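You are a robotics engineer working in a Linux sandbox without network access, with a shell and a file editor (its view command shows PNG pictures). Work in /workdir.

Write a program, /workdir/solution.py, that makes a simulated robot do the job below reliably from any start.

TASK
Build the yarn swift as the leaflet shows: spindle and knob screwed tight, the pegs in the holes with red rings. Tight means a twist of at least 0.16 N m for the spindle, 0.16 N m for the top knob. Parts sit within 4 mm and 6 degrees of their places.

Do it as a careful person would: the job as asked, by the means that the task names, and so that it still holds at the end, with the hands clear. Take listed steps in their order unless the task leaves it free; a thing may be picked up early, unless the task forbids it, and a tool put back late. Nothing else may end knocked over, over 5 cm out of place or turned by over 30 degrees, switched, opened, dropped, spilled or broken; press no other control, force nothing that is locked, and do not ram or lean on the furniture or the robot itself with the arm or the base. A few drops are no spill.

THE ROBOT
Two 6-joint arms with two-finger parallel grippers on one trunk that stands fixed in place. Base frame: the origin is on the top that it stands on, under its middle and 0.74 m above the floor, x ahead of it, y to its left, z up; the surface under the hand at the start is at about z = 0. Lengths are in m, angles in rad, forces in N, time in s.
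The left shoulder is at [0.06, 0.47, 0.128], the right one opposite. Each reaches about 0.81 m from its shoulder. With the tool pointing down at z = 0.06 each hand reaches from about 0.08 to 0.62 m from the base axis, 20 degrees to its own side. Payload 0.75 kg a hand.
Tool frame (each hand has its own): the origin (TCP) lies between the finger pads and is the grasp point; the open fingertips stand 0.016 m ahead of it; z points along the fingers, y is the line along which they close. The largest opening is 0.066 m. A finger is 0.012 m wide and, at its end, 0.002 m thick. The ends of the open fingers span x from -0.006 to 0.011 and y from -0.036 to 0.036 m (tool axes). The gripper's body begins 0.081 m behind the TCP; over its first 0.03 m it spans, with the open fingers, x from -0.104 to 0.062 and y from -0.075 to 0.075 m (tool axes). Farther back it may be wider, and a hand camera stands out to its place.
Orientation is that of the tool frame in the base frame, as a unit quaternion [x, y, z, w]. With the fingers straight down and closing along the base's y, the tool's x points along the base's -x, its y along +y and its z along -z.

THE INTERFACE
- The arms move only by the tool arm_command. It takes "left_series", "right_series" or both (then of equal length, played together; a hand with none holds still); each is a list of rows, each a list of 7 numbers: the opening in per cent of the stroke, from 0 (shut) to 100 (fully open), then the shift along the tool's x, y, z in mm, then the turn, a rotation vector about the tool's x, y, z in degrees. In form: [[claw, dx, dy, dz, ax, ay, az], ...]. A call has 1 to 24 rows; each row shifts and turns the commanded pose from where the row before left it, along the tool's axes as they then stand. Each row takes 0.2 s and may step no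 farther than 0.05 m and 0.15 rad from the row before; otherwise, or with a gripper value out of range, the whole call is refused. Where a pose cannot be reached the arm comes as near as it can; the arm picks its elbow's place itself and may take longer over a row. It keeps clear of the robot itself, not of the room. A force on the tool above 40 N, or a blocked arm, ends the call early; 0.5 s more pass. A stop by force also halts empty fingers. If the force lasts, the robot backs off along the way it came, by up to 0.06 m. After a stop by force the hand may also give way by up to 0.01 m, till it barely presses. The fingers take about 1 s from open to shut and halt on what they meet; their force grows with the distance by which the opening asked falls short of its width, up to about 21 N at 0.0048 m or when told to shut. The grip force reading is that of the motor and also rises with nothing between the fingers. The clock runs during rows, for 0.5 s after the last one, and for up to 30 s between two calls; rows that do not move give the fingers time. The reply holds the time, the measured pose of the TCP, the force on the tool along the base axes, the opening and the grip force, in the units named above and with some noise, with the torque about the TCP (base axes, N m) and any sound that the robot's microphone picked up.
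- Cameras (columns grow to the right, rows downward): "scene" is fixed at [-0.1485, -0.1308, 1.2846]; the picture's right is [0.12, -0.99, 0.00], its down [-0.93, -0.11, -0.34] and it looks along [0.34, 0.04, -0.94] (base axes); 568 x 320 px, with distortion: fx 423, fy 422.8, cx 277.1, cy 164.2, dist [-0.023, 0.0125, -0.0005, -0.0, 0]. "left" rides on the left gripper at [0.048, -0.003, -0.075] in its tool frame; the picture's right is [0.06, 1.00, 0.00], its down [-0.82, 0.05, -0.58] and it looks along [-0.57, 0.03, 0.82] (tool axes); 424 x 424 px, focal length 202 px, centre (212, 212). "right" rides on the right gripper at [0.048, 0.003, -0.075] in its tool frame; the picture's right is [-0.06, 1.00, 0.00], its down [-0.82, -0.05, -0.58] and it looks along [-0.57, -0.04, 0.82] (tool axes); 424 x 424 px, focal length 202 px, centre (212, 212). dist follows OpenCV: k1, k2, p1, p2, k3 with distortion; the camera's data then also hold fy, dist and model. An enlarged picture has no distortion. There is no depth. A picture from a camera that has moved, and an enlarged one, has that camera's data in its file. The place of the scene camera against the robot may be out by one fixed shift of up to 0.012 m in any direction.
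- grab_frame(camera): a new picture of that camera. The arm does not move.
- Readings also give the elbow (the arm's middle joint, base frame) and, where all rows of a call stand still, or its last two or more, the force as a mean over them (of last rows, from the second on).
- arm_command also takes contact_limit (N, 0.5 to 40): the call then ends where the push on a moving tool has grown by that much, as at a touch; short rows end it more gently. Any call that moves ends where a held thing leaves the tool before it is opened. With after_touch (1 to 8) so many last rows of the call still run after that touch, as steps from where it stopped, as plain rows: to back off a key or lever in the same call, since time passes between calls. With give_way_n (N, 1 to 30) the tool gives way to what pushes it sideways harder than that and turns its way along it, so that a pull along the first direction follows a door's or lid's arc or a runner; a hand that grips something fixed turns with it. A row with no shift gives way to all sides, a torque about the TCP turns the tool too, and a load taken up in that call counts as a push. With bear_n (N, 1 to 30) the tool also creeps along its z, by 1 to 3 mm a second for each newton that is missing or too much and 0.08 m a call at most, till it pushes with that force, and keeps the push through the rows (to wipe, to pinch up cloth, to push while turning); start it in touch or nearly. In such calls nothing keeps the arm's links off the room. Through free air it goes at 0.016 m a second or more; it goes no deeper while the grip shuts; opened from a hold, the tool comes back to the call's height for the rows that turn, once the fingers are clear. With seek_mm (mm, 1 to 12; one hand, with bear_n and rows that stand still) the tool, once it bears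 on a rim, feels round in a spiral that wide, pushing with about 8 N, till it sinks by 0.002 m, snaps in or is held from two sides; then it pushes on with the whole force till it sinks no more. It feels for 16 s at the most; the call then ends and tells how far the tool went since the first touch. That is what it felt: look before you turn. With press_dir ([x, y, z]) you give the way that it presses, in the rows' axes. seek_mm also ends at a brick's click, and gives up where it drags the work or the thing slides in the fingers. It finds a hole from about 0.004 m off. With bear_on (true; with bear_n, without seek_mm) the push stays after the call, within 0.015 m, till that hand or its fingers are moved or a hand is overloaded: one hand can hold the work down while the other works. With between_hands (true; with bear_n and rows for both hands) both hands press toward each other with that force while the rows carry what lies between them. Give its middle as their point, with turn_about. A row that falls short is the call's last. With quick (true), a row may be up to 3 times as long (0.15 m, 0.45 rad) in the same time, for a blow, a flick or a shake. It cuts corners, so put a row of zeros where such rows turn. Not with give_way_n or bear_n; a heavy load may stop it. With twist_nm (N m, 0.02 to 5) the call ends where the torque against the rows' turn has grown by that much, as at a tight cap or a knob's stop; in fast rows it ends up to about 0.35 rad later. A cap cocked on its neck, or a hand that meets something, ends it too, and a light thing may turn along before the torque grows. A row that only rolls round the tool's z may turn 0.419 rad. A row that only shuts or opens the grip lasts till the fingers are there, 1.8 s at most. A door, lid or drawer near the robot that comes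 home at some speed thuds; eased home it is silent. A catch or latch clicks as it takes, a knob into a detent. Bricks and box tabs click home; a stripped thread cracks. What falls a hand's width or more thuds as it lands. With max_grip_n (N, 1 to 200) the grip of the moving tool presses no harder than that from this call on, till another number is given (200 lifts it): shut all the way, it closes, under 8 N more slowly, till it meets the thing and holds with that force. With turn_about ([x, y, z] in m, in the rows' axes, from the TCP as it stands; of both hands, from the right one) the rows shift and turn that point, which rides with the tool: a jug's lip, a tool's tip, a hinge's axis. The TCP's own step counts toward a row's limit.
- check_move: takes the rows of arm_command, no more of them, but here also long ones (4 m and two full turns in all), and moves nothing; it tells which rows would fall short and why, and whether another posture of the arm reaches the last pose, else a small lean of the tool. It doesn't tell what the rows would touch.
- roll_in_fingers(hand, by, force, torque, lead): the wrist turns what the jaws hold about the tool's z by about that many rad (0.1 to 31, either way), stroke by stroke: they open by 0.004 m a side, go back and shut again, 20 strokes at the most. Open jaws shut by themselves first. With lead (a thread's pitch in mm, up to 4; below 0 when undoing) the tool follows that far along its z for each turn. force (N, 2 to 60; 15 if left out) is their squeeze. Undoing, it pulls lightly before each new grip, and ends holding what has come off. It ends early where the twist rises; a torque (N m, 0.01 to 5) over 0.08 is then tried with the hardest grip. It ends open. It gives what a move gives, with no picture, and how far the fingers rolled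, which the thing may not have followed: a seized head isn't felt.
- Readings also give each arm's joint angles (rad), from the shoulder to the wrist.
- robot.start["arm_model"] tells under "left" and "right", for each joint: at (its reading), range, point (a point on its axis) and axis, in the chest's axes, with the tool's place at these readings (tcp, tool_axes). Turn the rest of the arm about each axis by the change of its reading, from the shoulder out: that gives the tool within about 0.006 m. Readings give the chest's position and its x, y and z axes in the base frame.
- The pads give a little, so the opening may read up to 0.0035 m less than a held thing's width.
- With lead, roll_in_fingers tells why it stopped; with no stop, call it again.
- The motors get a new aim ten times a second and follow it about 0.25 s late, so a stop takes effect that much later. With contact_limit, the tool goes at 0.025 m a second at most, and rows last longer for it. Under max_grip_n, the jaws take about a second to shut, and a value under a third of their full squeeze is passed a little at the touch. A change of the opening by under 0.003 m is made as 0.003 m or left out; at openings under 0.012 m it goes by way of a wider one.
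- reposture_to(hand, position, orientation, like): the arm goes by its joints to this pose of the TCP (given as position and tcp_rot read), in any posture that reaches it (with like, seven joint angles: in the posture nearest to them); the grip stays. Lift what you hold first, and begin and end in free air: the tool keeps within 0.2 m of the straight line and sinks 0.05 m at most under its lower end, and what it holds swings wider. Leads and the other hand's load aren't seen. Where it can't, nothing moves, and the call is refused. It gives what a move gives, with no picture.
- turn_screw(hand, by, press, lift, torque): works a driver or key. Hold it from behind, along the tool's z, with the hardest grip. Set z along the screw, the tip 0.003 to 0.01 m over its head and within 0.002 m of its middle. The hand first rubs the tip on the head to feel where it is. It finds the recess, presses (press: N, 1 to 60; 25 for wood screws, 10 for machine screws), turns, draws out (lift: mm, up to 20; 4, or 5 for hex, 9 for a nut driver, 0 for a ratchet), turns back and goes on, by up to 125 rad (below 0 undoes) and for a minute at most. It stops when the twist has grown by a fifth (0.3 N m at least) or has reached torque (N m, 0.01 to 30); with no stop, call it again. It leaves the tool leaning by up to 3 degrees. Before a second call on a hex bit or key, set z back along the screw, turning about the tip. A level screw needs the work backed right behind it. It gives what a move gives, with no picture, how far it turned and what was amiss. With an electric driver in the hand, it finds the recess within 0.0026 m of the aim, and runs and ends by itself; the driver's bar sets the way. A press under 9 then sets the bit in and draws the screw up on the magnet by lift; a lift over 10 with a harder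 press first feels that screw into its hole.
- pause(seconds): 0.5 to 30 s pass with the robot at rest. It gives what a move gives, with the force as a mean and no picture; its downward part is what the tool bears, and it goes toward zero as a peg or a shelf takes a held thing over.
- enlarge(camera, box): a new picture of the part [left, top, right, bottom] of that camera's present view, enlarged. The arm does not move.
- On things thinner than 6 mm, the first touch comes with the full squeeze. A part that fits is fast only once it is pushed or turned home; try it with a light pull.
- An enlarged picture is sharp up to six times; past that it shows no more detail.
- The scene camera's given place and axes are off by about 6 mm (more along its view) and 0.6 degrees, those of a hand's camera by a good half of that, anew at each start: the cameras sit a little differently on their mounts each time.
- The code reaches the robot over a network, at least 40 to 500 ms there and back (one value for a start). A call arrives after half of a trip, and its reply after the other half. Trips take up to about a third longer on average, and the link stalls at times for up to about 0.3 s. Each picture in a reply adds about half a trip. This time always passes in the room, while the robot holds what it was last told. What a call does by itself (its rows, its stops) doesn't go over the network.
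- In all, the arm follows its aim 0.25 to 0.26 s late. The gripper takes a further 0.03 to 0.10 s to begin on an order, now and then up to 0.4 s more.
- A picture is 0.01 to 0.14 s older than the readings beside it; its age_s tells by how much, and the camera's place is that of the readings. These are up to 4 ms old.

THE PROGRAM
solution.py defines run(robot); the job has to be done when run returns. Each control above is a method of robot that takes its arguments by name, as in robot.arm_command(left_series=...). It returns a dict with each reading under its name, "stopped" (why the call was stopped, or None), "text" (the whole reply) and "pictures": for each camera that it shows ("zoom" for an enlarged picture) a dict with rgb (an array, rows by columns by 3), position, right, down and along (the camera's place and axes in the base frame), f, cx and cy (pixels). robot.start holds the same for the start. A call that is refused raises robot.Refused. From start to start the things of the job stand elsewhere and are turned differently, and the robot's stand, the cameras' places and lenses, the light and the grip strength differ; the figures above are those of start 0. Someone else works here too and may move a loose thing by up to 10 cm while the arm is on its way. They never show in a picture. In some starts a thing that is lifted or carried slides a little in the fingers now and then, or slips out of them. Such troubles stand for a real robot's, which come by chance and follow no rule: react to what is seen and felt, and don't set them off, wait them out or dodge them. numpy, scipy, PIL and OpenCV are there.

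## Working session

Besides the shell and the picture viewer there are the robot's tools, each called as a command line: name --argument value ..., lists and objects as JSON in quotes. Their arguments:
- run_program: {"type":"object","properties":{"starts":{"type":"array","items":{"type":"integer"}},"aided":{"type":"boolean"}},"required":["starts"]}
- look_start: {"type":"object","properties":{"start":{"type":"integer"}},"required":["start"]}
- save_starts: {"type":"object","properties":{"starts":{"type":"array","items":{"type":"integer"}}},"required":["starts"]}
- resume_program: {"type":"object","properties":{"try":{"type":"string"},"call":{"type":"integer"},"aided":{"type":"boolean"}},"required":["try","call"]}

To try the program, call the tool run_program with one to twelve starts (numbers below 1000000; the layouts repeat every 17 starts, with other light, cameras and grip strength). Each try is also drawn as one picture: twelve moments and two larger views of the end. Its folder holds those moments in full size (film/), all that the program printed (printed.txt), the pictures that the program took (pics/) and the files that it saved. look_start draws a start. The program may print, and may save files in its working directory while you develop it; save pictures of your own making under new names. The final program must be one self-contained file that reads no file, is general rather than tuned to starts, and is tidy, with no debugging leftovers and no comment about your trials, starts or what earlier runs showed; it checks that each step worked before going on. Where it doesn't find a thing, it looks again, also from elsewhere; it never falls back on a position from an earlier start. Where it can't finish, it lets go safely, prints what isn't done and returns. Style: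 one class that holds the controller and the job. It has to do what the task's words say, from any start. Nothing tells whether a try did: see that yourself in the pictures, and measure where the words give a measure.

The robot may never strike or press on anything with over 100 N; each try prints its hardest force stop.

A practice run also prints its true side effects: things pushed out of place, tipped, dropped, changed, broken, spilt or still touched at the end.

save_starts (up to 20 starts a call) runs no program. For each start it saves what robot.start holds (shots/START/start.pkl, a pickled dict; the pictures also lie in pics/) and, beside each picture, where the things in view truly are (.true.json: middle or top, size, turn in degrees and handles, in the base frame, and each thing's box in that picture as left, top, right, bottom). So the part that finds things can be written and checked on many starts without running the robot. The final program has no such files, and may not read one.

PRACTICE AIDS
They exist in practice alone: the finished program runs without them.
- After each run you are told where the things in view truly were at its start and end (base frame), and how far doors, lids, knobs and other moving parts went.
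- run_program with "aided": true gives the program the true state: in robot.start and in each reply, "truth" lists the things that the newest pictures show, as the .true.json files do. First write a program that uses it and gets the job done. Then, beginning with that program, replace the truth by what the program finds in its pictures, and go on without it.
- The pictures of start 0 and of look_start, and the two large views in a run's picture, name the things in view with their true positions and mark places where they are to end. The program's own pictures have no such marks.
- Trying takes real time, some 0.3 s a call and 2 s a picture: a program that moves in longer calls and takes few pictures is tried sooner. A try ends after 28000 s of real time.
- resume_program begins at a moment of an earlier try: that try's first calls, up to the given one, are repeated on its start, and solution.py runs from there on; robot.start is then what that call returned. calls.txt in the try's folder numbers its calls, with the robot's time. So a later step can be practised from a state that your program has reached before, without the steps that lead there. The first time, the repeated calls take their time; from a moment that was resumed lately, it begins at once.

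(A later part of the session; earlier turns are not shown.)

```bash
cd /workdir; cat src/d_motion.py
```

```text
# ----------------------------------------------------------------- the job

class Trouble(Exception):
    """A step did not go as planned."""


# Tool poses for the survey: x, y, z in cm; yaw, pitch and roll in degrees.
SURVEY = {
    "right": [(25, -50, 25, -80, -5, 0), (33, -44, 24, -20, -10, 15), (22, -38, 24, 10, 15, 0),
              (22, -22, 24, 0, 10, -20), (36, -22, 22, -35, -10, 10), (38, -19, 19, -70, -35, -20),
              (35, -17, 20, -60, 50, -40), (28, -6, 19, -15, 20, 0), (37, -22, 20, 50, 50, 15),
              (33, -10, 21, 50, -10, -15), (35, -25, 24, 85, -10, 20), (35, -18, 22, 90, -45, 35),
              (39, -4, 25, 180, -50, 10), (27, -18, 24, 165, -5, 0), (34, -44, 25, 150, -15, -10)],
    "left": [(27, 33, 25, 55, -15, 0), (36, 26, 24, 0, -5, -15), (21, 25, 24, -25, 10, 0),
             (21, 10, 22, 0, 10, 20), (36, 13, 22, 20, -10, -10), (37, -6, 19, 60, -30, 30),
             (38, -7, 29, 20, 40, 30), (29, 1, 18, 0, 15, 0), (32, 5, 20, -50, -10, 15),
             (35, 22, 24, -80, 0, -20), (39, 4, 26, -130, 15, -35), (27, 12, 23, -150, -5, 0),
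             (28, 16, 23, -140, -15, -40), (34, 33, 25, -135, -10, 10)],
}
TABLE = np.array([[-0.02, -0.7], [0.7, 0.5]])
# What the hands keep off before the survey (anything low, and the leaflet), and what the survey does not show.
FIRST_GUESS = [block(np.eye(4), (-1, 1), (-1, 1), (0, 0.13)), block(np.eye(4), (0.48, 1), (-1, 1), (0, 0.27))]
UNSEEN = [block(np.eye(4), (0.43, 1), (0.4, 1), (0, 0.28)), block(np.eye(4), (0, 1), (0.5, 1), (0, 0.05))]
SURVEYS_AT_MOST = 8
STEPS_AT_MOST = 60  # with those that go wrong
ATTEMPTS = 9  # at each step
TRAVEL_ROOM = 18 * MM
OPENING = 16 * MM  # how much wider than a part the fingers are opened
# For picks in ever tighter places: that opening, the least room round the hand, and the fingers' leans in degrees.
LEEWAYS = [(OPENING, 3 * MM, (0,)), (9 * MM, 2 * MM, (0,)), (13 * MM, 2 * MM, (-12, 12)), (8 * MM, -MM, (0, -8, 8)),
           (10 * MM, -MM, (-17, 17))]
STANDOFF = 60 * MM  # how far from a part the hand stops for a last look
HOVER = 40 * MM  # and how high over its place
# Where a part is sought in the fingers (mm along the tool's x and z, degrees about its y).
SLIPS = [(0, 0, 0), (3, 0, 0), (-3, 0, 0), (0, 4, 0), (0, -4, 0), (0, 0, 7), (0, 0, -7), (0, 8, 0),
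         (0, 0, 15), (0, 0, -15)]
SWINGS = [(x, z, pitch) for pitch in range(-96, 97, 12) for x, z in ((0, 0), (0, 6), (-4, 3), (4, 3), (0, 12))]
WIGGLES = [(0.8 * MM, 0), (1.5 * MM, 0), (3 * MM, 4), (4.5 * MM, 4), (6 * MM, 4)]  # radius and petals


def new_thing(name):
    return Record(name=name, shape=SHAPES[name], pose=None, in_tool=None, grip=None, rack=None, place=np.eye(4),
                  tight=False, hint=None, sightings=[], misses=[])


class SwiftBuilder:
    """The controller of both arms and the job that they do."""

    def __init__(self, robot):
        self.robot = robot
        self.state = robot.start
        self.random = np.random.default_rng(0)
        self.offset = {hand: np.zeros(6) for hand in SIDES}  # true joint angles less their readings
        self.sag = {hand: np.zeros(6) for hand in SIDES}  # commands less the readings, friction aside
        self.command = {hand: self.reading(hand) for hand in SIDES}
        self.command_known = dict.fromkeys(SIDES, False)
        self.aim = {hand: self.joints(hand) for hand in SIDES}  # the joint angles last wanted
        self.lead = {hand: np.zeros(6) for hand in SIDES}  # what was added to them against friction
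        self.claw = dict.fromkeys(SIDES, 100.0)
        self.told_mount = {hand: invert(self.reading(hand)) @ self.told_camera(robot.start["pictures"][hand])
                           for hand in SIDES}
        self.mount = dict(self.told_mount)
        self.lens = robot.start["pictures"]
        self.table = dict.fromkeys(SIDES)  # the table's colour in each camera
        self.bare = np.zeros(np.ceil((TABLE[1] - TABLE[0]) / CELL).astype(int))  # how often each spot was seen bare
        self.drags = {hand: [0.08] for hand in SIDES}  # torques read while a screw ran free
        self.journey = None  # the hand that travelled last, and its goal
        self.mishaps = []  # the journeys that ended in trouble during this step
        self.holes = {}  # the places of the pegs, by arm and end
        self.surveys = 0
        self.first_survey = []
        self.finished = False
        self.held = dict.fromkeys(SIDES)
        self.foot = new_thing("foot")
        self.racks = [new_thing("rack") for _ in range(2)]
        self.parts = {name: new_thing(name) for name in ("pale arm", "dark arm", "spindle", "knob", "washer")}
        self.pegs = [new_thing("peg") for _ in range(4)]
        self.things = []  # those whose place is known
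        self.swift = []  # those that are built in, in their order
        self.furniture = list(FIRST_GUESS)

    def note(self, *words):
        pass

    # ---- readings

    def reading(self, hand):
        pose = shift(*self.state[f"{hand}_position"])
        pose[:3, :3] = Rotation.from_quat(self.state[f"{hand}_tcp_rot"]).as_matrix()
        return pose

    def joints(self, hand):
        return joints_for(hand, self.reading(hand)) + self.offset[hand]

    def tool(self, hand):
        return forward(hand, self.joints(hand))

    def gap(self, hand):
        return self.state[f"{hand}_finger_gap"]

    def push(self, hand):
        return self.state[f"{hand}_force"][2]

    def torque(self, hand):
        return self.state[f"{hand}_ft_torque"][2]

    def balls(self, hand):
        return arm_balls(hand, self.joints(hand), self.gap(hand))[0]

    # ---- commands

    def update(self, reply):
        self.state = reply
        for hand, thing in self.held.items():
            if thing and self.gap(hand) < thing.grip.width / 2 - MM:
                self.held[hand] = None
                thing.pose = shift(*carry(thing.pose, thing.shape.middle)[:2], 0) @ turn("z", yaw_of(thing.pose)) \
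                    @ RESTS[thing.name][0]
                raise Trouble(f"the {thing.name} slipped out of the {hand} hand")
            if thing:
                thing.pose = self.tool(hand) @ thing.in_tool

    def rows_for(self, hand, poses):
        steps = [step_of(invert(a) @ b) for a, b in zip([self.command[hand], *poses], poses)]
        return [[self.claw[hand], *np.round(np.r_[step[:3] / MM, step[3:] / DEG], 5).tolist()] for step in steps]

    def play(self, hand, poses, **options):
        """Command the poses in turn. Returns why the arm stopped early, or None."""
        for first in range(0, len(poses), 24):
            batch = poses[first:first + 24]
            self.state = self.robot.arm_command(**{f"{hand}_series": self.rows_for(hand, batch)}, **options)
            stop = self.state["stopped"] or ("out of reach" if "out of reach" in self.state["text"] else None)
            self.command[hand] = batch[-1]
            if stop:
                self.note("stop", hand, stop[:150])
                self.command[hand], self.aim[hand] = self.reading(hand), self.joints(hand)
                self.command_known[hand] = "now the measured one" in stop
                row = re.search(r"row (\d+).*on the row's line", stop)
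                if row:
                    end = batch[int(row.group(1)) - 1]
                    along = unit(batch[-1][:3, 3] - batch[max(int(row.group(1)) - 4, 0)][:3, 3])
                    behind = along * (along @ (self.command[hand] - end)[:3, 3])
                    self.command[hand] = shift(*behind) @ end
            self.update(self.state)
            if stop:
                return stop
        return None

    def commands_for(self, hand, path):
        """Command poses for a path of true joint angles, in steps that a row allows."""
        poses, last = [], joints_for(hand, self.command[hand])
        for q in path:
            q = q - self.offset[hand] + self.sag[hand]
            step = step_of(invert(forward(hand, last)) @ forward(hand, q))
            count = 1 + int(max(np.linalg.norm(step[:3]) / 0.045, np.linalg.norm(step[3:]) / 0.14))
            poses += [forward(hand, between) for between in np.linspace(last, q, count + 1)[1:]]
            last = q
        return poses

    def follow(self, hand, path, **options):
        return self.play(hand, self.commands_for(hand, path), **options)

    def set_gap(self, hand, gap):
        claw = float(np.clip(100 * gap / FULL_GAP, 0, 100))
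        if claw != self.claw[hand]:
            self.claw[hand] = claw
            self.play(hand, [self.command[hand]])

    def pin_command(self, hand):
        """After a stop the commanded pose is only roughly known: set it anew, in free air."""
        if not self.command_known[hand]:
            pose = self.command[hand]
            try:
                self.update(self.robot.reposture_to(
                    hand=hand, position=pose[:3, 3].tolist(), like=self.state[f"{hand}_joint angles"],
                    orientation=Rotation.from_matrix(pose[:3, :3]).as_quat().tolist()))
            except self.robot.Refused:
                return
            self.command_known[hand] = True

    # ---- keeping clear

    def obstacles(self, without=()):
        things = [thing for thing in self.things if not any(thing is other for other in without)]
        return robot_blocks() + self.furniture + [item for thing in things for item in thing.shape.blocks(thing.pose)]

    def room_test(self, hand, gap=None, without=None, floor=0.02):
        """A function that gives the least distance from anything at given joint angles.

        With a gap it is for planning: the hand counts as empty, and the other arm as out of the way."""
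        load = self.held[hand] if gap is None else None
        blocks = self.obstacles([load, without]) + [block(np.eye(4), (-1, 1), (-1, 1), (-1, floor))]
        other = self.balls(OTHER[hand]) if gap is None else None

        def room(q):
            balls, tool = arm_balls(hand, q, self.gap(hand) if gap is None else gap)
            least = np.inf
            if load:
                skin = np.c_[carry(tool @ load.in_tool, load.shape.skin), np.zeros(len(load.shape.skin))]
                least = ball_distance(skin, balls[-9:])
                balls = np.vstack([balls, skin])
            if other is not None:
                least = min(least, ball_distance(balls, other))
            return min(least, (distances(blocks, balls[:, :3]) - balls[:, 3]).min())
        return room

    def within_range(self, hand, pose, spare=0.0):
        """The joint angles for pose, or None where the arm can't take it."""
        q = joints_for(hand, pose)
        low, high = joint_range(hand)
        read = q - self.offset[hand]
        return q if (read > low + spare).all() and (read < high - spare).all() else None

    def route(self, hand, goal, margin):
        """Joint angles to pass through so that the arm and its load keep this far from everything, or None."""
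        start, room = self.joints(hand), self.room_test(hand)
        ends = [(q, room(q) - 3 * MM) for q in (start, goal)]
        low, high = joint_range(hand) + self.offset[hand]

        def free(a, b):
            count = 2 + int(np.abs((b - a) * (1, 1, 1, 0.6, 0.6, 0.4)).sum() / 0.04)
            for q in self.random.permutation(np.linspace(a, b, count)):
                if room(q) < min(margin, *(need + 1.5 * margin * np.abs(q - end).max() for end, need in ends)):
                    return False
            return True

        def shifted(q, way):
            return np.clip(joints_for(hand, shift(*way) @ forward(hand, q)), low, high)

        if free(start, goal):
            return [goal]
        trees = [[[start]], [[goal]]]
        for attempt in range(300):
            near, far = trees[attempt % 2], trees[1 - attempt % 2]
            if attempt < 8:
                q = shifted(near[0][0], 0.04 * (1 + attempt // 2) * UP)
            elif attempt > 40 and attempt % 3 == 0:
                hemmed_in = len(near) < 4
                way = self.random.normal(0, (0.06, 0.06, 0.01)) if hemmed_in else self.random.uniform(0, 0.15) * UP
                q = shifted(near[self.random.integers(len(near))][-1], way)
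            else:
                q = shifted(start + self.random.uniform() * (goal - start), self.random.uniform(0, 0.2) * UP)
                q = np.clip(q + self.random.normal(size=6) * (0.2, 0.1, 0.1, 0.2, 0.2, 0.6), low, high)
            nearest = [sorted(tree, key=lambda branch: np.abs(branch[-1] - q).sum())[:3] for tree in (near, far)]
            branch = next((branch + [q] for branch in nearest[0] if free(branch[-1], q)), None)
            if branch:
                near.append(branch)
                rest = next((rest for rest in nearest[1] if free(rest[-1], q)), None)
                if rest:
                    path = (branch + rest[::-1])[::1 if attempt % 2 == 0 else -1]
                    for index in range(len(path) - 2, 0, -1):
                        if free(path[index - 1], path[index + 1]):
                            del path[index]
                    return path[1:]
        return None

    # ---- moving

    def travel(self, hand, goal):
        """Go to the joint angles goal through free air."""
        if goal is None or self.room_test(hand, floor=0)(goal) < MM:
            raise Trouble(f"the {hand} arm can't get to its goal")
        self.journey = hand, goal
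        self.pin_command(hand)
        corners = self.route(hand, goal, TRAVEL_ROOM) or self.route(hand, goal, TRAVEL_ROOM / 3)
        if not corners:
            raise Trouble(f"no free way for the {hand} arm")
        corners, path = [self.joints(hand)] + corners, []
        for a, b in zip(corners, corners[1:]):
            probes = [forward(hand, q) for q in np.linspace(a, b, 9)]
            steps = np.array([step_of(invert(p) @ r) for p, r in zip(probes, probes[1:])])
            rows = 8 * max(np.linalg.norm(steps[:, :3], axis=1).max() / 0.035,
                           np.linalg.norm(steps[:, 3:], axis=1).max() / 0.135)
            pace = np.r_[0.4, np.ones(int(np.ceil(max(rows - 1.2, 0)))), 0.6, 0.25]
            path += [a + (b - a) * share for share in np.cumsum(pace) / pace.sum()]
        stop = self.follow(hand, path)
        if stop:
            raise Trouble(f"the {hand} arm was stopped on its way: {stop}")
        moved = np.clip((corners[-1] - corners[-2]) / 0.02, -1, 1)
        self.sag[hand] += 0.7 * (goal - self.joints(hand) - FRICTION * moved)
        self.aim[hand], self.lead[hand] = self.joints(hand), FRICTION * moved

    def land(self, hand, pose, point=(0, 0, 0), away=UP, within=1.2 * MM):
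        """Come to rest at pose, always from the same side, till the tool's point is within this of its line."""
        room = self.room_test(hand)
        for attempt in range(9):
            wanted = shift(*away * (6 * MM if attempt == 0 and within < MM else 0)) @ pose
            goal = joints_for(hand, wanted)
            back = joints_for(hand, shift(*0.012 * away) @ wanted) - goal
            backs = [np.sign(back + 1e-3 * SIDES[hand]) * np.maximum(np.abs(back), least) * (side, 1, 1, 1, 1, 1)
                     for least in (0.032, 0.02) for side in (1, -1)]
            back = max(backs, key=lambda back: min(room(goal + back), 4 * MM))
            self.aim[hand], self.lead[hand] = goal, -FRICTION * np.sign(back)
            path = [goal + self.lead[hand] + back * share for share in (1, 1, 0.7, 0.45, 0.25, 0.1, 0, 0)]
            stop = self.follow(hand, path)
            if stop:
                raise Trouble(f"the {hand} arm was stopped near its goal: {stop}")
            miss = carry(self.tool(hand), point) - carry(pose, point)
            self.note("  land", miss / MM)
            if max(np.linalg.norm(np.cross(miss, away)), 0.4 * abs(miss @ away)) < within * (1 + 0.1 * attempt):
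                return
            if self.push(hand) > 10 and miss[2] > 1.5 * MM:
                raise Trouble(f"the {hand} hand met something near its goal")
            self.sag[hand] += max(0.9 / (1 + attempt), 0.3) * (goal - self.joints(hand))

    def trace(self, hand, poses, **options):
        """Pass through the tool poses, leading each joint against its friction."""
        path = []
        for pose in poses:
            q = joints_for(hand, pose)
            self.lead[hand] = np.clip(15 * (q - self.aim[hand]), -FRICTION, FRICTION)
            self.aim[hand] = q
            path.append(q + self.lead[hand])
        return self.follow(hand, path, **options)

    def slide(self, hand, way, step=6 * MM, **options):
        """Shift the tool along a straight line, by this much in each row."""
        start, count = forward(hand, self.aim[hand]), int(np.ceil(np.linalg.norm(way) / step))
        return self.trace(hand, [shift(*way * (index + 1) / count) @ start for index in range(count)], **options)

    def relax(self, hand):
        """Stop pressing: command the place where the tool is."""
        self.aim[hand], self.lead[hand] = self.joints(hand), np.zeros(6)
        self.follow(hand, [self.aim[hand]])

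    def park(self, hand):
        room = self.room_test(hand)
        goals = [joints_for(hand, pointing([x, 0.54 * SIDES[hand], 0.28], yaw * DEG))
                 for x in (0.27, 0.35) for yaw in (0, 90, -90)]
        if all(np.abs(goal - self.joints(hand)).max() > 0.1 for goal in goals):
            self.travel(hand, max(goals, key=lambda goal: min(room(goal), TRAVEL_ROOM)))

    # ---- looking

    @staticmethod
    def told_camera(shot):
        pose = shift(*shot["position"])
        pose[:3, :3] = Rotation.from_matrix(np.transpose([shot["right"], shot["down"], shot["along"]])).as_matrix()
        return pose

    def place_camera(self, picture):
        """Give the picture its true camera pose and that of the tool."""
        read = joints_for(picture.hand, picture.told @ invert(self.told_mount[picture.hand]))
        picture.tool = forward(picture.hand, read + self.offset[picture.hand])
        picture.camera = picture.tool @ self.mount[picture.hand]

    def photograph(self, hand, point=None, radius=0.0):
        """A picture by this hand's camera, enlarged to the ball of radius round point if that is given."""
        whole = self.lens[hand]
        if point is None:
            shot = self.robot.grab_frame(camera=hand)["pictures"][hand]
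        else:
            view = Record(camera=self.tool(hand) @ self.mount[hand], f=whole["f"], centre=(whole["cx"], whole["cy"]))
            place, depth = project(view, point)
            side = whole["rgb"].shape[0]
            half = int(np.clip(1.15 * whole["f"] * radius / max(depth, 0.02), side / 12 + 1, side / 2))
            left, top = np.clip(place - half, 0, side - 2 * half).astype(int).tolist()
            shot = self.robot.enlarge(camera=hand, box=[left, top, left + 2 * half, top + 2 * half])["pictures"]["zoom"]
        picture = Record(hand=hand, rgb=np.asarray(shot["rgb"]), f=shot["f"], told=self.told_camera(shot),
                         centre=np.array([shot["cx"], shot["cy"]]) - 0.5,
                         robot=np.vstack([self.balls(side) for side in SIDES]), table=self.table[hand])
        picture.tone = tone_of(picture.rgb)
        self.place_camera(picture)
        return picture

    def survey(self):
        """Pictures of the whole table by the hands that are empty."""
        pictures = []
        self.surveys += 1
        for hand in SIDES:
            if self.held[hand]:
                continue
            self.park(OTHER[hand])
            self.set_gap(hand, FULL_GAP)
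            for x, y, z, yaw, pitch, roll in SURVEY[hand]:
                pose = pointing(np.array([x, y, z]) / 100, yaw * DEG, pitch * DEG) @ turn("x", roll * DEG)
                q = self.within_range(hand, pose)
                if q is not None and self.room_test(hand)(q) > TRAVEL_ROOM:
                    self.travel(hand, q)
                    pictures.append(self.photograph(hand))
                    pictures[-1].mount = invert(self.reading(hand)) @ pictures[-1].told
        return pictures

    def calibrate(self, pictures):
        """Fit the joints' offsets and the cameras' mounts so that the pictures agree. Returns the points seen."""
        for hand in SIDES:
            steps = [step_of(invert(self.told_mount[hand]) @ item.mount) for item in pictures if item.hand == hand]
            self.told_mount[hand] = self.told_mount[hand] @ nudge(np.mean(steps, 0))
        matches = match_pictures(pictures)
        spread = np.repeat([0.04, 0.004, 0.006], [6, 3, 3])

        def misses(values):
            for hand, own in zip(SIDES, values.reshape(2, -1) * spread):
                self.offset[hand], self.mount[hand] = own[:6], self.told_mount[hand] @ nudge(own[6:])
            for picture in pictures:
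                self.place_camera(picture)
            return meet(np.array([picture.camera for picture in pictures]), matches)

        values = np.zeros(24)
        for scale in (50e-3, 25e-3, 12e-3, 6e-3, 3e-3, 2e-3, 2e-3, 2e-3):
            miss = misses(values)[3]
            slopes = np.array([(misses(values + 1e-4 * axis)[3] - miss) / 1e-4 for axis in np.eye(24)])
            weights = min(1, 300 / max(len(miss), 1)) / (scale**2 + miss**2)
            values -= np.linalg.solve(slopes * weights @ slopes.T + np.eye(24), slopes @ (weights * miss) + values)
        points, _, sine, miss = misses(values)
        good = np.abs(miss) < 3e-3
        self.note("calibration", len(pictures), len(miss), good.sum(), (values.reshape(2, -1) * spread / MM).round(1))
        if good.sum() < 100:
            raise Trouble("the pictures show too little to calibrate the arms")
        return points[good & (sine > 0.25)]

    def go_to_view(self, hand, point, distance, without=(), unlike=(), slant=30 * DEG):
        """Bring the camera to where it sees point, from a direction unlike the given ones. Returns that direction."""
        now, room, options = self.joints(hand), self.room_test(hand), []
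        aim = np.array([-np.sin(10 * DEG), 0, np.cos(10 * DEG)])
        pitches = (-45, -30, -10, 10, 25, 40, 55)
        for away, yaw, pitch in itertools.product((1, 0.8, 1.35, 1.8), range(0, 360, 15), pitches):
            pose = pointing(point, yaw * DEG, pitch * DEG) @ shift(*-(self.mount[hand][:3, 3] + away * distance * aim))
            q = self.within_range(hand, pose, 0.03)
            sight = pose[:3, :3] @ aim
            if q is not None and all(sight @ other < np.cos(38 * DEG) for other in unlike):
                cost = 0.5 * np.abs(q - now).max() + 3 * abs(away - 1) + 3 * abs(np.arccos(-sight[2]) - slant)
                options.append((cost, q, sight, away * distance))
        blocks, other = self.obstacles([*without, self.held[hand]]), self.balls(OTHER[hand])
        for _, q, sight, length in sorted(options, key=lambda option: option[0]):
            line = np.c_[point - np.outer(np.linspace(0.015, length, 30), sight), np.zeros(30)]
            if min(distances(blocks, line[:, :3]).min(), ball_distance(line, other)) > 4 * MM \
                    and room(q) > TRAVEL_ROOM + 5 * MM:
                self.travel(hand, q)
                return sight
        return None
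```

run_program --starts '[187,188,189,190,191,192,193,194,195,196,197,198]' --aided false

```text
start 187: the program ran to its end; ended at 1501 s after 734 calls; force stops 0; side effects: none; picture: runs/047_start187/film.png
truly, at the start (base frame, m): swift foot middle [0.237, -0.147, 0.017], turned 88.0 degrees; thick washer middle [0.53, 0.14, 0.004], turned -84.0 degrees; pale arm middle [0.417, -0.111, 0.021], turned -86.0 degrees; dark arm middle [0.481, -0.106, 0.021], turned -86.0 degrees; yarn peg middle [0.304, 0.094, 0.061], turned 70.0 degrees; yarn peg middle [0.27, 0.0, 0.061], turned 70.0 degrees; yarn peg middle [0.244, -0.303, 0.061], turned 115.0 degrees; yarn peg middle [0.287, -0.394, 0.061], turned 115.0 degrees; spindle middle [0.253, 0.215, 0.015], turned -112.0 degrees; top knob middle [0.389, -0.392, 0.012], turned -99.0 degrees; spindle rack middle [0.287, 0.047, 0.012], turned -110.0 degrees; arm rest middle [0.449, -0.108, 0.006], turned -86.0 degrees; peg holder middle [0.266, -0.348, 0.012], turned -65.0 degrees; leaflet middle [0.638, -0.135, 0.133], turned -87.0 degrees
truly, at the end (base frame, m): swift foot middle [0.24, -0.168, 0.017], turned 49.0 degrees; thick washer middle [0.239, -0.168, 0.06], turned -158.0 degrees; pale arm middle [0.24, -0.168, 0.073], turned -147.0 degrees; dark arm middle [0.24, -0.168, 0.073], turned -58.0 degrees; yarn peg middle [0.16, -0.04, 0.119], turned -10.0 degrees; yarn peg middle [0.32, -0.295, 0.119], turned 43.0 degrees; yarn peg middle [0.366, -0.087, 0.119], turned 131.0 degrees; yarn peg middle [0.114, -0.249, 0.119], turned 84.0 degrees; spindle middle [0.24, -0.168, 0.059], turned -103.0 degrees; top knob middle [0.24, -0.168, 0.095], turned 85.0 degrees; iris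 middle [0.298, 0.53, 0.006], turned 90.0 degrees; eye white middle [0.298, 0.429, 0.006], turned -90.0 degrees; lid frame middle [0.413, 0.455, 0.015], turned -90.0 degrees; peg holder middle [0.264, -0.349, 0.012], turned -64.0 degrees; frame rest middle [0.413, 0.455, 0.005], turned -90.0 degrees; oval plate middle [0.346, 0.73, 0.026], turned -90.0 degrees
The swift is built.

start 188: the program ran to its end; ended at 2210 s after 892 calls; force stops 0; side effects: none; picture: runs/047_start188/film.png
truly, at the start (base frame, m): swift foot middle [0.269, -0.144, 0.017], turned -108.0 degrees; thick washer middle [0.099, -0.085, 0.004], turned 175.0 degrees; pale arm middle [0.426, -0.11, 0.021], turned -93.0 degrees; dark arm middle [0.488, -0.342, 0.016], turned 91.0 degrees; yarn peg middle [0.297, 0.117, 0.061], turned 99.0 degrees; yarn peg middle [0.313, 0.018, 0.061], turned 99.0 degrees; yarn peg middle [0.258, -0.303, 0.061], turned 114.0 degrees; yarn peg middle [0.298, -0.395, 0.061], turned 114.0 degrees; spindle middle [0.406, 0.176, 0.015], turned 12.0 degrees; top knob middle [0.37, -0.432, 0.012], turned 13.0 degrees; spindle rack middle [0.305, 0.068, 0.012], turned -81.0 degrees; arm rest middle [0.458, -0.111, 0.006], turned -93.0 degrees; peg holder middle [0.278, -0.349, 0.012], turned -66.0 degrees; leaflet middle [0.632, -0.157, 0.133], turned -92.0 degrees
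truly, at the end (base frame, m): swift foot middle [0.274, -0.158, 0.017], turned -154.0 degrees; thick washer middle [0.274, -0.158, 0.06], turned -128.0 degrees; pale arm middle [0.274, -0.158, 0.073], turned -59.0 degrees; dark arm middle [0.273, -0.158, 0.073], turned 30.0 degrees; yarn peg middle [0.144, -0.234, 0.119], turned 118.0 degrees; yarn peg middle [0.403, -0.082, 0.119], turned 84.0 degrees; yarn peg middle [0.351, -0.287, 0.119], turned 132.0 degrees; yarn peg middle [0.197, -0.029, 0.119], turned 178.0 degrees; spindle middle [0.274, -0.158, 0.059], turned -160.0 degrees; top knob middle [0.274, -0.158, 0.095], turned -151.0 degrees; iris middle [0.298, 0.53, 0.006], turned 90.0 degrees; eye white middle [0.298, 0.429, 0.006], turned -90.0 degrees; peg holder middle [0.277, -0.349, 0.012], turned -67.0 degrees; lid frame middle [0.413, 0.455, 0.015], turned -90.0 degrees; frame rest middle [0.413, 0.455, 0.005], turned -90.0 degrees; oval plate middle [0.346, 0.73, 0.026], turned -90.0 degrees
While putting on the spindle: the spindle does not find its thread
While putting on the spindle: the spindle does not find its thread
While putting on the spindle: the spindle swung round in the fingers
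The swift is built.

start 189: the program ran to its end; ended at 1913 s after 833 calls; force stops 0; side effects: none; picture: runs/047_start189/film.png
truly, at the start (base frame, m): swift foot middle [0.221, -0.179, 0.017], turned -176.0 degrees; thick washer middle [0.439, 0.036, 0.004], turned -97.0 degrees; pale arm middle [0.412, -0.023, 0.015], turned 85.0 degrees; dark arm middle [0.503, -0.112, 0.021], turned -93.0 degrees; yarn peg middle [0.288, 0.047, 0.061], turned 107.0 degrees; yarn peg middle [0.317, -0.049, 0.061], turned 107.0 degrees; yarn peg middle [0.34, -0.317, 0.061], turned 74.0 degrees; yarn peg middle [0.313, -0.413, 0.061], turned 74.0 degrees; spindle middle [0.308, 0.179, 0.015], turned -179.0 degrees; top knob middle [0.414, -0.49, 0.012], turned 30.0 degrees; spindle rack middle [0.303, -0.001, 0.012], turned -73.0 degrees; peg holder middle [0.327, -0.365, 0.012], turned -106.0 degrees; arm rest middle [0.471, -0.111, 0.006], turned -93.0 degrees; leaflet middle [0.649, -0.146, 0.133], turned -91.0 degrees
truly, at the end (base frame, m): swift foot middle [0.225, -0.198, 0.017], turned 163.0 degrees; pale arm middle [0.225, -0.198, 0.073], turned 70.0 degrees; dark arm middle [0.225, -0.198, 0.073], turned -20.0 degrees; yarn peg middle [0.084, -0.147, 0.119], turned 152.0 degrees; yarn peg middle [0.366, -0.248, 0.119], turned -34.0 degrees; yarn peg middle [0.276, -0.057, 0.119], turned 100.0 degrees; yarn peg middle [0.174, -0.339, 0.119], turned 107.0 degrees; spindle middle [0.225, -0.198, 0.059], turned -75.0 degrees; top knob middle [0.225, -0.198, 0.095], turned -117.0 degrees; iris middle [0.298, 0.53, 0.006], turned 90.0 degrees; eye white middle [0.298, 0.429, 0.006], turned -90.0 degrees; lid frame middle [0.413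, 0.455, 0.015], turned -90.0 degrees; peg holder middle [0.325, -0.366, 0.012], turned -106.0 degrees; frame rest middle [0.413, 0.455, 0.005], turned -90.0 degrees; oval plate middle [0.346, 0.73, 0.026], turned -90.0 degrees; thumb nut middle [0.503, 0.56, 0.006], turned 90.0 degrees
While putting on the pale arm: the pale arm does not go into its place
The swift is built.

start 190: the program ran to its end; ended at 1681 s after 758 calls; force stops 0; side effects: none; picture: runs/047_start190/film.png
truly, at the start (base frame, m): swift foot middle [0.199, -0.082, 0.017], turned -98.0 degrees; thick washer middle [0.413, 0.193, 0.004], turned 162.0 degrees; pale arm middle [0.322, -0.142, 0.021], turned -92.0 degrees; dark arm middle [0.386, -0.145, 0.021], turned -92.0 degrees; yarn peg middle [0.121, 0.148, 0.061], turned 111.0 degrees; yarn peg middle [0.157, 0.055, 0.061], turned 111.0 degrees; yarn peg middle [0.228, -0.22, 0.061], turned 93.0 degrees; yarn peg middle [0.232, -0.32, 0.061], turned 93.0 degrees; spindle middle [0.136, 0.278, 0.015], turned 35.0 degrees; top knob middle [0.141, -0.213, 0.012], turned -96.0 degrees; arm rest middle [0.354, -0.143, 0.006], turned -92.0 degrees; peg holder middle [0.23, -0.27, 0.012], turned -87.0 degrees; spindle rack middle [0.139, 0.101, 0.012], turned -69.0 degrees; leaflet middle [0.546, -0.073, 0.133], turned -92.0 degrees
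truly, at the end (base frame, m): swift foot middle [0.199, -0.103, 0.017], turned -99.0 degrees; thick washer middle [0.199, -0.104, 0.06], turned 73.0 degrees; pale arm middle [0.199, -0.103, 0.073], turned -53.0 degrees; dark arm middle [0.199, -0.103, 0.073], turned -143.0 degrees; yarn peg middle [0.109, 0.017, 0.119], turned 91.0 degrees; yarn peg middle [0.078, -0.193, 0.119], turned 112.0 degrees; yarn peg middle [0.319, -0.014, 0.119], turned 133.0 degrees; yarn peg middle [0.289, -0.223, 0.119], turned 94.0 degrees; spindle middle [0.199, -0.103, 0.059], turned -48.0 degrees; top knob middle [0.199, -0.103, 0.095], turned 4.0 degrees; lid frame middle [0.313, 0.555, 0.015], turned -90.0 degrees; frame rest middle [0.313, 0.555, 0.005], turned -90.0 degrees; eye white middle [0.198, 0.529, 0.006], turned -90.0 degrees; iris middle [0.198, 0.63, 0.006], turned 90.0 degrees; thumb nut middle [0.403, 0.6, 0.006], turned 90.0 degrees; thumb nut middle [0.403, 0.66, 0.006], turned 90.0 degrees
The swift is built.

start 191: the program ran to its end; ended at 1909 s after 870 calls; force stops 0; side effects: none; picture: runs/047_start191/film.png
truly, at the start (base frame, m): swift foot middle [0.196, -0.141, 0.017], turned 34.0 degrees; thick washer middle [0.399, 0.0, 0.004], turned -165.0 degrees; pale arm middle [0.335, -0.15, 0.021], turned -90.0 degrees; dark arm middle [0.399, -0.15, 0.021], turned -90.0 degrees; yarn peg middle [0.141, 0.115, 0.061], turned 95.0 degrees; yarn peg middle [0.15, 0.016, 0.061], turned 95.0 degrees; yarn peg middle [0.243, -0.313, 0.061], turned 100.0 degrees; yarn peg middle [0.261, -0.411, 0.061], turned 100.0 degrees; spindle middle [0.317, 0.138, 0.015], turned -80.0 degrees; top knob middle [0.143, -0.305, 0.012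], turned -96.0 degrees; leaflet middle [0.536, -0.162, 0.133], turned -92.0 degrees; peg holder middle [0.252, -0.362, 0.012], turned -80.0 degrees; arm rest middle [0.367, -0.15, 0.006], turned -90.0 degrees; spindle rack middle [0.146, 0.066, 0.012], turned -85.0 degrees
truly, at the end (base frame, m): swift foot middle [0.2, -0.156, 0.017], turned 24.0 degrees; pale arm middle [0.2, -0.157, 0.073], turned 134.0 degrees; dark arm middle [0.2, -0.157, 0.073], turned -137.0 degrees; yarn peg middle [0.091, -0.259, 0.119], turned 128.0 degrees; yarn peg middle [0.309, -0.054, 0.119], turned -13.0 degrees; yarn peg middle [0.304, -0.264, 0.119], turned 105.0 degrees; yarn peg middle [0.096, -0.049, 0.119], turned 118.0 degrees; top knob middle [0.2, -0.156, 0.095], turned 90.0 degrees; lid frame middle [0.313, 0.455, 0.015], turned -90.0 degrees; iris middle [0.198, 0.53, 0.006], turned 90.0 degrees; frame rest middle [0.313, 0.455, 0.005], turned -90.0 degrees; eye white middle [0.198, 0.429, 0.006], turned -90.0 degrees; thumb nut middle [0.403, 0.56, 0.006], turned 90.0 degrees; thumb nut middle [0.403, 0.5, 0.006], turned 90.0 degrees; peg holder middle [0.251, -0.364, 0.012], turned -80.0 degrees; oval plate middle [0.246, 0.73, 0.026], turned -90.0 degrees
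The swift is built.

start 192: the program ran to its end; ended at 1869 s after 785 calls; force stops 0; side effects: none; picture: runs/047_start192/film.png
truly, at the start (base frame, m): swift foot middle [0.27, -0.147, 0.017], turned -121.0 degrees; thick washer middle [0.247, 0.202, 0.004], turned -102.0 degrees; pale arm middle [0.449, -0.144, 0.021], turned -91.0 degrees; dark arm middle [0.513, -0.145, 0.021], turned -91.0 degrees; yarn peg middle [0.318, 0.115, 0.061], turned 104.0 degrees; yarn peg middle [0.342, 0.018, 0.061], turned 104.0 degrees; yarn peg middle [0.302, -0.34, 0.061], turned 80.0 degrees; yarn peg middle [0.285, -0.438, 0.061], turned 80.0 degrees; spindle middle [0.442, 0.183, 0.015], turned -88.0 degrees; top knob middle [0.18, -0.525, 0.012], turned 132.0 degrees; spindle rack middle [0.33, 0.067, 0.012], turned -76.0 degrees; peg holder middle [0.294, -0.389, 0.012], turned -100.0 degrees; arm rest middle [0.481, -0.144, 0.006], turned -91.0 degrees; leaflet middle [0.645, -0.15, 0.133], turned -90.0 degrees
truly, at the end (base frame, m): swift foot middle [0.265, -0.166, 0.017], turned -133.0 degrees; thick washer middle [0.264, -0.166, 0.06], turned -19.0 degrees; pale arm middle [0.265, -0.166, 0.073], turned -141.0 degrees; dark arm middle [0.265, -0.166, 0.073], turned -51.0 degrees; yarn peg middle [0.171, -0.049, 0.119], turned 31.0 degrees; yarn peg middle [0.358, -0.283, 0.119], turned 47.0 degrees; yarn peg middle [0.149, -0.261, 0.119], turned 93.0 degrees; yarn peg middle [0.381, -0.072, 0.119], turned 119.0 degrees; spindle middle [0.265, -0.166, 0.059], turned -78.0 degrees; top knob middle [0.265, -0.166, 0.095], turned 13.0 degrees; iris middle [0.298, 0.53, 0.006], turned 90.0 degrees; eye white middle [0.298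, 0.429, 0.006], turned -90.0 degrees; peg holder middle [0.292, -0.387, 0.012], turned -101.0 degrees; lid frame middle [0.413, 0.455, 0.015], turned -90.0 degrees; frame rest middle [0.413, 0.455, 0.005], turned -90.0 degrees
The swift is built.

start 193: the program ran to its end; ended at 1923 s after 772 calls; force stops 0; side effects: none; picture: runs/047_start193/film.png
truly, at the start (base frame, m): swift foot middle [0.234, -0.088, 0.017], turned -93.0 degrees; thick washer middle [0.535, 0.091, 0.004], turned 118.0 degrees; pale arm middle [0.358, -0.064, 0.021], turned -92.0 degrees; dark arm middle [0.422, -0.066, 0.021], turned -92.0 degrees; yarn peg middle [0.187, 0.191, 0.061], turned 101.0 degrees; yarn peg middle [0.206, 0.093, 0.061], turned 101.0 degrees; yarn peg middle [0.21, -0.269, 0.061], turned 113.0 degrees; yarn peg middle [0.249, -0.361, 0.061], turned 113.0 degrees; spindle middle [0.361, 0.175, 0.015], turned -104.0 degrees; top knob middle [0.369, -0.418, 0.012], turned -24.0 degrees; spindle rack middle [0.196, 0.142, 0.012], turned -79.0 degrees; arm rest middle [0.39, -0.065, 0.006], turned -92.0 degrees; peg holder middle [0.229, -0.315, 0.012], turned -67.0 degrees; leaflet middle [0.586, -0.223, 0.133], turned -92.0 degrees
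truly, at the end (base frame, m): swift foot middle [0.246, -0.108, 0.017], turned -82.0 degrees; pale arm middle [0.246, -0.108, 0.073], turned -169.0 degrees; dark arm middle [0.246, -0.108, 0.073], turned 101.0 degrees; yarn peg middle [0.217, 0.039, 0.119], turned -45.0 degrees; yarn peg middle [0.275, -0.255, 0.119], turned 134.0 degrees; yarn peg middle [0.1, -0.137, 0.119], turned 159.0 degrees; yarn peg middle [0.393, -0.079, 0.119], turned 90.0 degrees; spindle middle [0.246, -0.108, 0.059], turned -43.0 degrees; top knob middle [0.246, -0.108, 0.095], turned -151.0 degrees; iris middle [0.248, 0.58, 0.006], turned 90.0 degrees; eye white middle [0.248, 0.479, 0.006], turned -90.0 degrees; lid frame middle [0.363, 0.505, 0.015], turned -90.0 degrees; frame rest middle [0.363, 0.505, 0.005], turned -90.0 degrees; thumb nut middle [0.453, 0.55, 0.006], turned 90.0 degrees; peg holder middle [0.227, -0.317, 0.012], turned -67.0 degrees; oval plate middle [0.296, 0.78, 0.026], turned -90.0 degrees
The swift is built.

start 194: the program ran to its end; ended at 1983 s after 837 calls; force stops 0; side effects: none; picture: runs/047_start194/film.png
truly, at the start (base frame, m): swift foot middle [0.188, -0.125, 0.017], turned 165.0 degrees; thick washer middle [0.279, 0.287, 0.004], turned 112.0 degrees; pale arm middle [0.399, -0.111, 0.021], turned -91.0 degrees; dark arm middle [0.462, -0.112, 0.021], turned -91.0 degrees; yarn peg middle [0.287, 0.157, 0.061], turned 106.0 degrees; yarn peg middle [0.315, 0.061, 0.061], turned 106.0 degrees; yarn peg middle [0.303, -0.291, 0.061], turned 95.0 degrees; yarn peg middle [0.311, -0.391, 0.061], turned 95.0 degrees; spindle middle [0.3, 0.002, 0.015], turned -9.0 degrees; top knob middle [0.223, -0.329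, 0.012], turned 34.0 degrees; spindle rack middle [0.301, 0.109, 0.012], turned -74.0 degrees; peg holder middle [0.307, -0.341, 0.012], turned -85.0 degrees; arm rest middle [0.43, -0.111, 0.006], turned -91.0 degrees; leaflet middle [0.595, -0.1, 0.133], turned -90.0 degrees
truly, at the end (base frame, m): swift foot middle [0.189, -0.143, 0.017], turned 133.0 degrees; thick washer middle [0.189, -0.143, 0.06], turned -51.0 degrees; pale arm middle [0.189, -0.144, 0.073], turned -91.0 degrees; dark arm middle [0.189, -0.143, 0.073], turned -1.0 degrees; yarn peg middle [0.192, 0.007, 0.119], turned -169.0 degrees; yarn peg middle [0.039, -0.14, 0.119], turned 173.0 degrees; yarn peg middle [0.186, -0.293, 0.119], turned 107.0 degrees; yarn peg middle [0.339, -0.147, 0.119], turned 124.0 degrees; spindle middle [0.189, -0.143, 0.059], turned -88.0 degrees; top knob middle [0.189, -0.143, 0.095], turned 101.0 degrees; iris middle [0.248, 0.58, 0.006], turned 90.0 degrees; eye white middle [0.248, 0.479, 0.006], turned -90.0 degrees; lid frame middle [0.363, 0.505, 0.015], turned -90.0 degrees; frame rest middle [0.363, 0.505, 0.005], turned -90.0 degrees; peg holder middle [0.305, -0.341, 0.012], turned -85.0 degrees; thumb nut middle [0.453, 0.55, 0.006], turned 90.0 degrees
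While putting on the washer: the washer slipped out of the left hand
While putting on the washer: the washer is no longer where it was
The swift is built.

start 195: the program ran to its end; ended at 2031 s after 920 calls; force stops 0; side effects: none; picture: runs/047_start195/film.png
truly, at the start (base frame, m): swift foot middle [0.314, -0.141, 0.017], turned 175.0 degrees; thick washer middle [0.165, -0.046, 0.004], turned -35.0 degrees; pale arm middle [0.438, -0.134, 0.021], turned -89.0 degrees; dark arm middle [0.502, -0.134, 0.021], turned -89.0 degrees; yarn peg middle [0.343, 0.118, 0.061], turned 91.0 degrees; yarn peg middle [0.345, 0.018, 0.061], turned 91.0 degrees; yarn peg middle [0.269, -0.268, 0.061], turned 91.0 degrees; yarn peg middle [0.272, -0.368, 0.061], turned 91.0 degrees; spindle middle [0.302, 0.226, 0.015], turned -44.0 degrees; top knob middle [0.457, -0.382, 0.012], turned 104.0 degrees; spindle rack middle [0.344, 0.068, 0.012], turned -89.0 degrees; peg holder middle [0.271, -0.318, 0.012], turned -89.0 degrees; arm rest middle [0.47, -0.134, 0.006], turned -89.0 degrees; leaflet middle [0.641, -0.14, 0.133], turned -91.0 degrees; lid frame middle [0.413, 0.455, 0.015], turned -90.0 degrees; frame rest middle [0.413, 0.455, 0.005], turned -90.0 degrees
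truly, at the end (base frame, m): swift foot middle [0.31, -0.162, 0.017], turned 169.0 degrees; pale arm middle [0.31, -0.162, 0.073], turned -71.0 degrees; dark arm middle [0.311, -0.162, 0.073], turned 18.0 degrees; yarn peg middle [0.167, -0.208, 0.119], turned 96.0 degrees; yarn peg middle [0.454, -0.117, 0.119], turned 97.0 degrees; yarn peg middle [0.263, -0.02, 0.119], turned 138.0 degrees; yarn peg middle [0.358, -0.304, 0.119], turned 100.0 degrees; top knob middle [0.31, -0.162, 0.095], turned -104.0 degrees; iris middle [0.298, 0.53, 0.006], turned 90.0 degrees; eye white middle [0.298, 0.429, 0.006], turned -90.0 degrees; lid frame middle [0.413, 0.455, 0.015], turned -90.0 degrees; frame rest middle [0.413, 0.455, 0.005], turned -90.0 degrees; peg holder middle [0.271, -0.323, 0.012], turned -88.0 degrees; thumb nut middle [0.503, 0.5, 0.006], turned 90.0 degrees
While putting on the washer: the washer slipped out of the right hand
The swift is built.

start 196: the program ran to its end; ended at 1651 s after 771 calls; force stops 0; side effects: none; picture: runs/047_start196/film.png
truly, at the start (base frame, m): swift foot middle [0.17, -0.121, 0.017], turned -70.0 degrees; thick washer middle [0.11, 0.23, 0.004], turned -90.0 degrees; pale arm middle [0.307, -0.168, 0.021], turned -91.0 degrees; dark arm middle [0.371, -0.169, 0.021], turned -91.0 degrees; yarn peg middle [0.203, 0.209, 0.061], turned 94.0 degrees; yarn peg middle [0.21, 0.109, 0.061], turned 94.0 degrees; yarn peg middle [0.148, -0.297, 0.061], turned 109.0 degrees; yarn peg middle [0.182, -0.391, 0.061], turned 109.0 degrees; spindle middle [0.253, 0.219, 0.015], turned 81.0 degrees; top knob middle [0.294, -0.416, 0.012], turned 128.0 degrees; arm rest middle [0.339, -0.169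, 0.006], turned -91.0 degrees; leaflet middle [0.544, -0.207, 0.133], turned -88.0 degrees; spindle rack middle [0.206, 0.159, 0.012], turned -86.0 degrees; peg holder middle [0.165, -0.344, 0.012], turned -71.0 degrees
truly, at the end (base frame, m): swift foot middle [0.174, -0.141, 0.017], turned -121.0 degrees; thick washer middle [0.174, -0.141, 0.06], turned -115.0 degrees; pale arm middle [0.174, -0.141, 0.073], turned 92.0 degrees; dark arm middle [0.174, -0.141, 0.073], turned -178.0 degrees; yarn peg middle [0.167, 0.009, 0.119], turned 21.0 degrees; yarn peg middle [0.024, -0.146, 0.119], turned 120.0 degrees; yarn peg middle [0.323, -0.136, 0.119], turned 146.0 degrees; yarn peg middle [0.18, -0.291, 0.119], turned 103.0 degrees; spindle middle [0.174, -0.141, 0.059], turned -112.0 degrees; top knob middle [0.174, -0.141, 0.095], turned -35.0 degrees; lid frame middle [0.313, 0.505, 0.015], turned -90.0 degrees; frame rest middle [0.313, 0.505, 0.005], turned -90.0 degrees; iris middle [0.198, 0.58, 0.006], turned 90.0 degrees; eye white middle [0.198, 0.479, 0.006], turned -90.0 degrees; thumb nut middle [0.403, 0.55, 0.006], turned 90.0 degrees; thumb nut middle [0.403, 0.61, 0.006], turned 90.0 degrees
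The swift is built.

start 197: the program ran to its end; ended at 1936 s after 874 calls; force stops 0; side effects: none; picture: runs/047_start197/film.png
truly, at the start (base frame, m): swift foot middle [0.162, -0.055, 0.017], turned -73.0 degrees; thick washer middle [0.373, 0.206, 0.004], turned 163.0 degrees; pale arm middle [0.339, -0.043, 0.021], turned -91.0 degrees; dark arm middle [0.403, -0.044, 0.021], turned -91.0 degrees; yarn peg middle [0.251, 0.214, 0.061], turned 96.0 degrees; yarn peg middle [0.263, 0.114, 0.061], turned 96.0 degrees; yarn peg middle [0.231, -0.236, 0.061], turned 85.0 degrees; yarn peg middle [0.223, -0.336, 0.061], turned 85.0 degrees; spindle middle [0.195, 0.235, 0.015], turned 137.0 degrees; top knob middle [0.084, -0.265, 0.012], turned -113.0 degrees; arm rest middle [0.371, -0.044, 0.006], turned -91.0 degrees; spindle rack middle [0.257, 0.164, 0.012], turned -84.0 degrees; leaflet middle [0.541, -0.053, 0.133], turned -89.0 degrees; peg holder middle [0.227, -0.286, 0.012], turned -95.0 degrees; lid frame middle [0.313, 0.555, 0.015], turned -90.0 degrees; frame rest middle [0.313, 0.555, 0.005], turned -90.0 degrees
truly, at the end (base frame, m): swift foot middle [0.188, -0.076, 0.017], turned -79.0 degrees; thick washer middle [0.188, -0.075, 0.06], turned 69.0 degrees; pale arm middle [0.188, -0.076, 0.073], turned 121.0 degrees; dark arm middle [0.188, -0.076, 0.073], turned 31.0 degrees; yarn peg middle [0.111, 0.052, 0.119], turned -1.0 degrees; yarn peg middle [0.317, 0.001, 0.119], turned 106.0 degrees; yarn peg middle [0.06, -0.153, 0.119], turned 179.0 degrees; yarn peg middle [0.266, -0.204, 0.119], turned 86.0 degrees; spindle middle [0.188, -0.076, 0.059], turned -132.0 degrees; top knob middle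 [0.188, -0.076, 0.095], turned 71.0 degrees; lid frame middle [0.313, 0.555, 0.015], turned -90.0 degrees; frame rest middle [0.313, 0.555, 0.005], turned -90.0 degrees; iris middle [0.198, 0.63, 0.006], turned 90.0 degrees; thumb nut middle [0.403, 0.6, 0.006], turned 90.0 degrees; peg holder middle [0.227, -0.287, 0.012], turned -95.0 degrees; leaflet middle [0.545, 0.83, 0.133], turned -90.0 degrees
While putting on the spindle: the spindle is no longer where it was
The swift is built.

start 198: the program ran to its end; ended at 2343 s after 953 calls; force stops 0; side effects: none; picture: runs/047_start198/film.png
truly, at the start (base frame, m): swift foot middle [0.207, -0.074, 0.017], turned 88.0 degrees; thick washer middle [0.439, 0.219, 0.004], turned 41.0 degrees; pale arm middle [0.43, -0.111, 0.021], turned -89.0 degrees; dark arm middle [0.508, -0.092, 0.021], turned -90.0 degrees; yarn peg middle [0.21, 0.207, 0.061], turned 103.0 degrees; yarn peg middle [0.233, 0.109, 0.061], turned 103.0 degrees; yarn peg middle [0.336, -0.164, 0.061], turned 89.0 degrees; yarn peg middle [0.335, -0.264, 0.061], turned 89.0 degrees; spindle middle [0.19, 0.058, 0.015], turned 127.0 degrees; top knob middle [0.229, -0.219, 0.012], turned 134.0 degrees; spindle rack middle [0.221, 0.158, 0.012], turned -77.0 degrees; peg holder middle [0.335, -0.214, 0.012], turned -91.0 degrees; arm rest middle [0.475, -0.068, 0.006], turned -90.0 degrees; leaflet middle [0.648, -0.062, 0.133], turned -91.0 degrees
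truly, at the end (base frame, m): swift foot middle [0.228, -0.104, 0.017], turned 86.0 degrees; thick washer middle [0.228, -0.104, 0.06], turned -50.0 degrees; pale arm middle [0.228, -0.104, 0.073], turned -77.0 degrees; dark arm middle [0.228, -0.104, 0.073], turned 13.0 degrees; yarn peg middle [0.195, 0.042, 0.119], turned 88.0 degrees; yarn peg middle [0.082, -0.138, 0.119], turned 113.0 degrees; yarn peg middle [0.261, -0.25, 0.119], turned 91.0 degrees; yarn peg middle [0.374, -0.07, 0.119], turned -100.0 degrees; spindle middle [0.228, -0.104, 0.059], turned -70.0 degrees; top knob middle [0.228, -0.104, 0.095], turned 60.0 degrees; eye white middle [0.298, 0.529, 0.006], turned -90.0 degrees; iris middle [0.298, 0.63, 0.006], turned 90.0 degrees; lid frame middle [0.413, 0.555, 0.015], turned -90.0 degrees; frame rest middle [0.413, 0.555, 0.005], turned -90.0 degrees; thumb nut middle [0.503, 0.6, 0.006], turned 90.0 degrees; thumb nut middle [0.503, 0.66, 0.006], turned 90.0 degrees
While putting on the pale arm: the pale arm does not go into its place
While putting on the pale arm: the pale arm swung round in the fingers
While setting a peg in the pale arm: a peg is not where it was in its rack
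The swift is built.
```

```bash
cd /workdir; cmp solution.py runs/047_start187/solution.py && echo same; ls runs/047_start187; head -c 1500 runs/047_start187/replies.txt; echo; sed -n 1,5p runs/047_start187/calls.txt | cut -c1-300; grep -c . runs/047_start187/calls.txt; grep -il "crack\|thud" runs/047_start*/replies.txt; grep -iho "[^.]*\(crack\|thud\)[^.]*" runs/047_start*/replies.txt | sort | uniq -c
```

```text
same
calls.txt
film
film.png
pics
printed.txt
solution.py

1 0.8 s reposture_to
2 5.9 s arm_command
3 6.7 s reposture_to
4 9.9 s arm_command
5 10.0 s grab_frame
734head: cannot open 'runs/047_start187/replies.txt' for reading: No such file or directory
grep: runs/047_start*/replies.txt: No such file or directory
grep: runs/047_start*/replies.txt: No such file or directory
```

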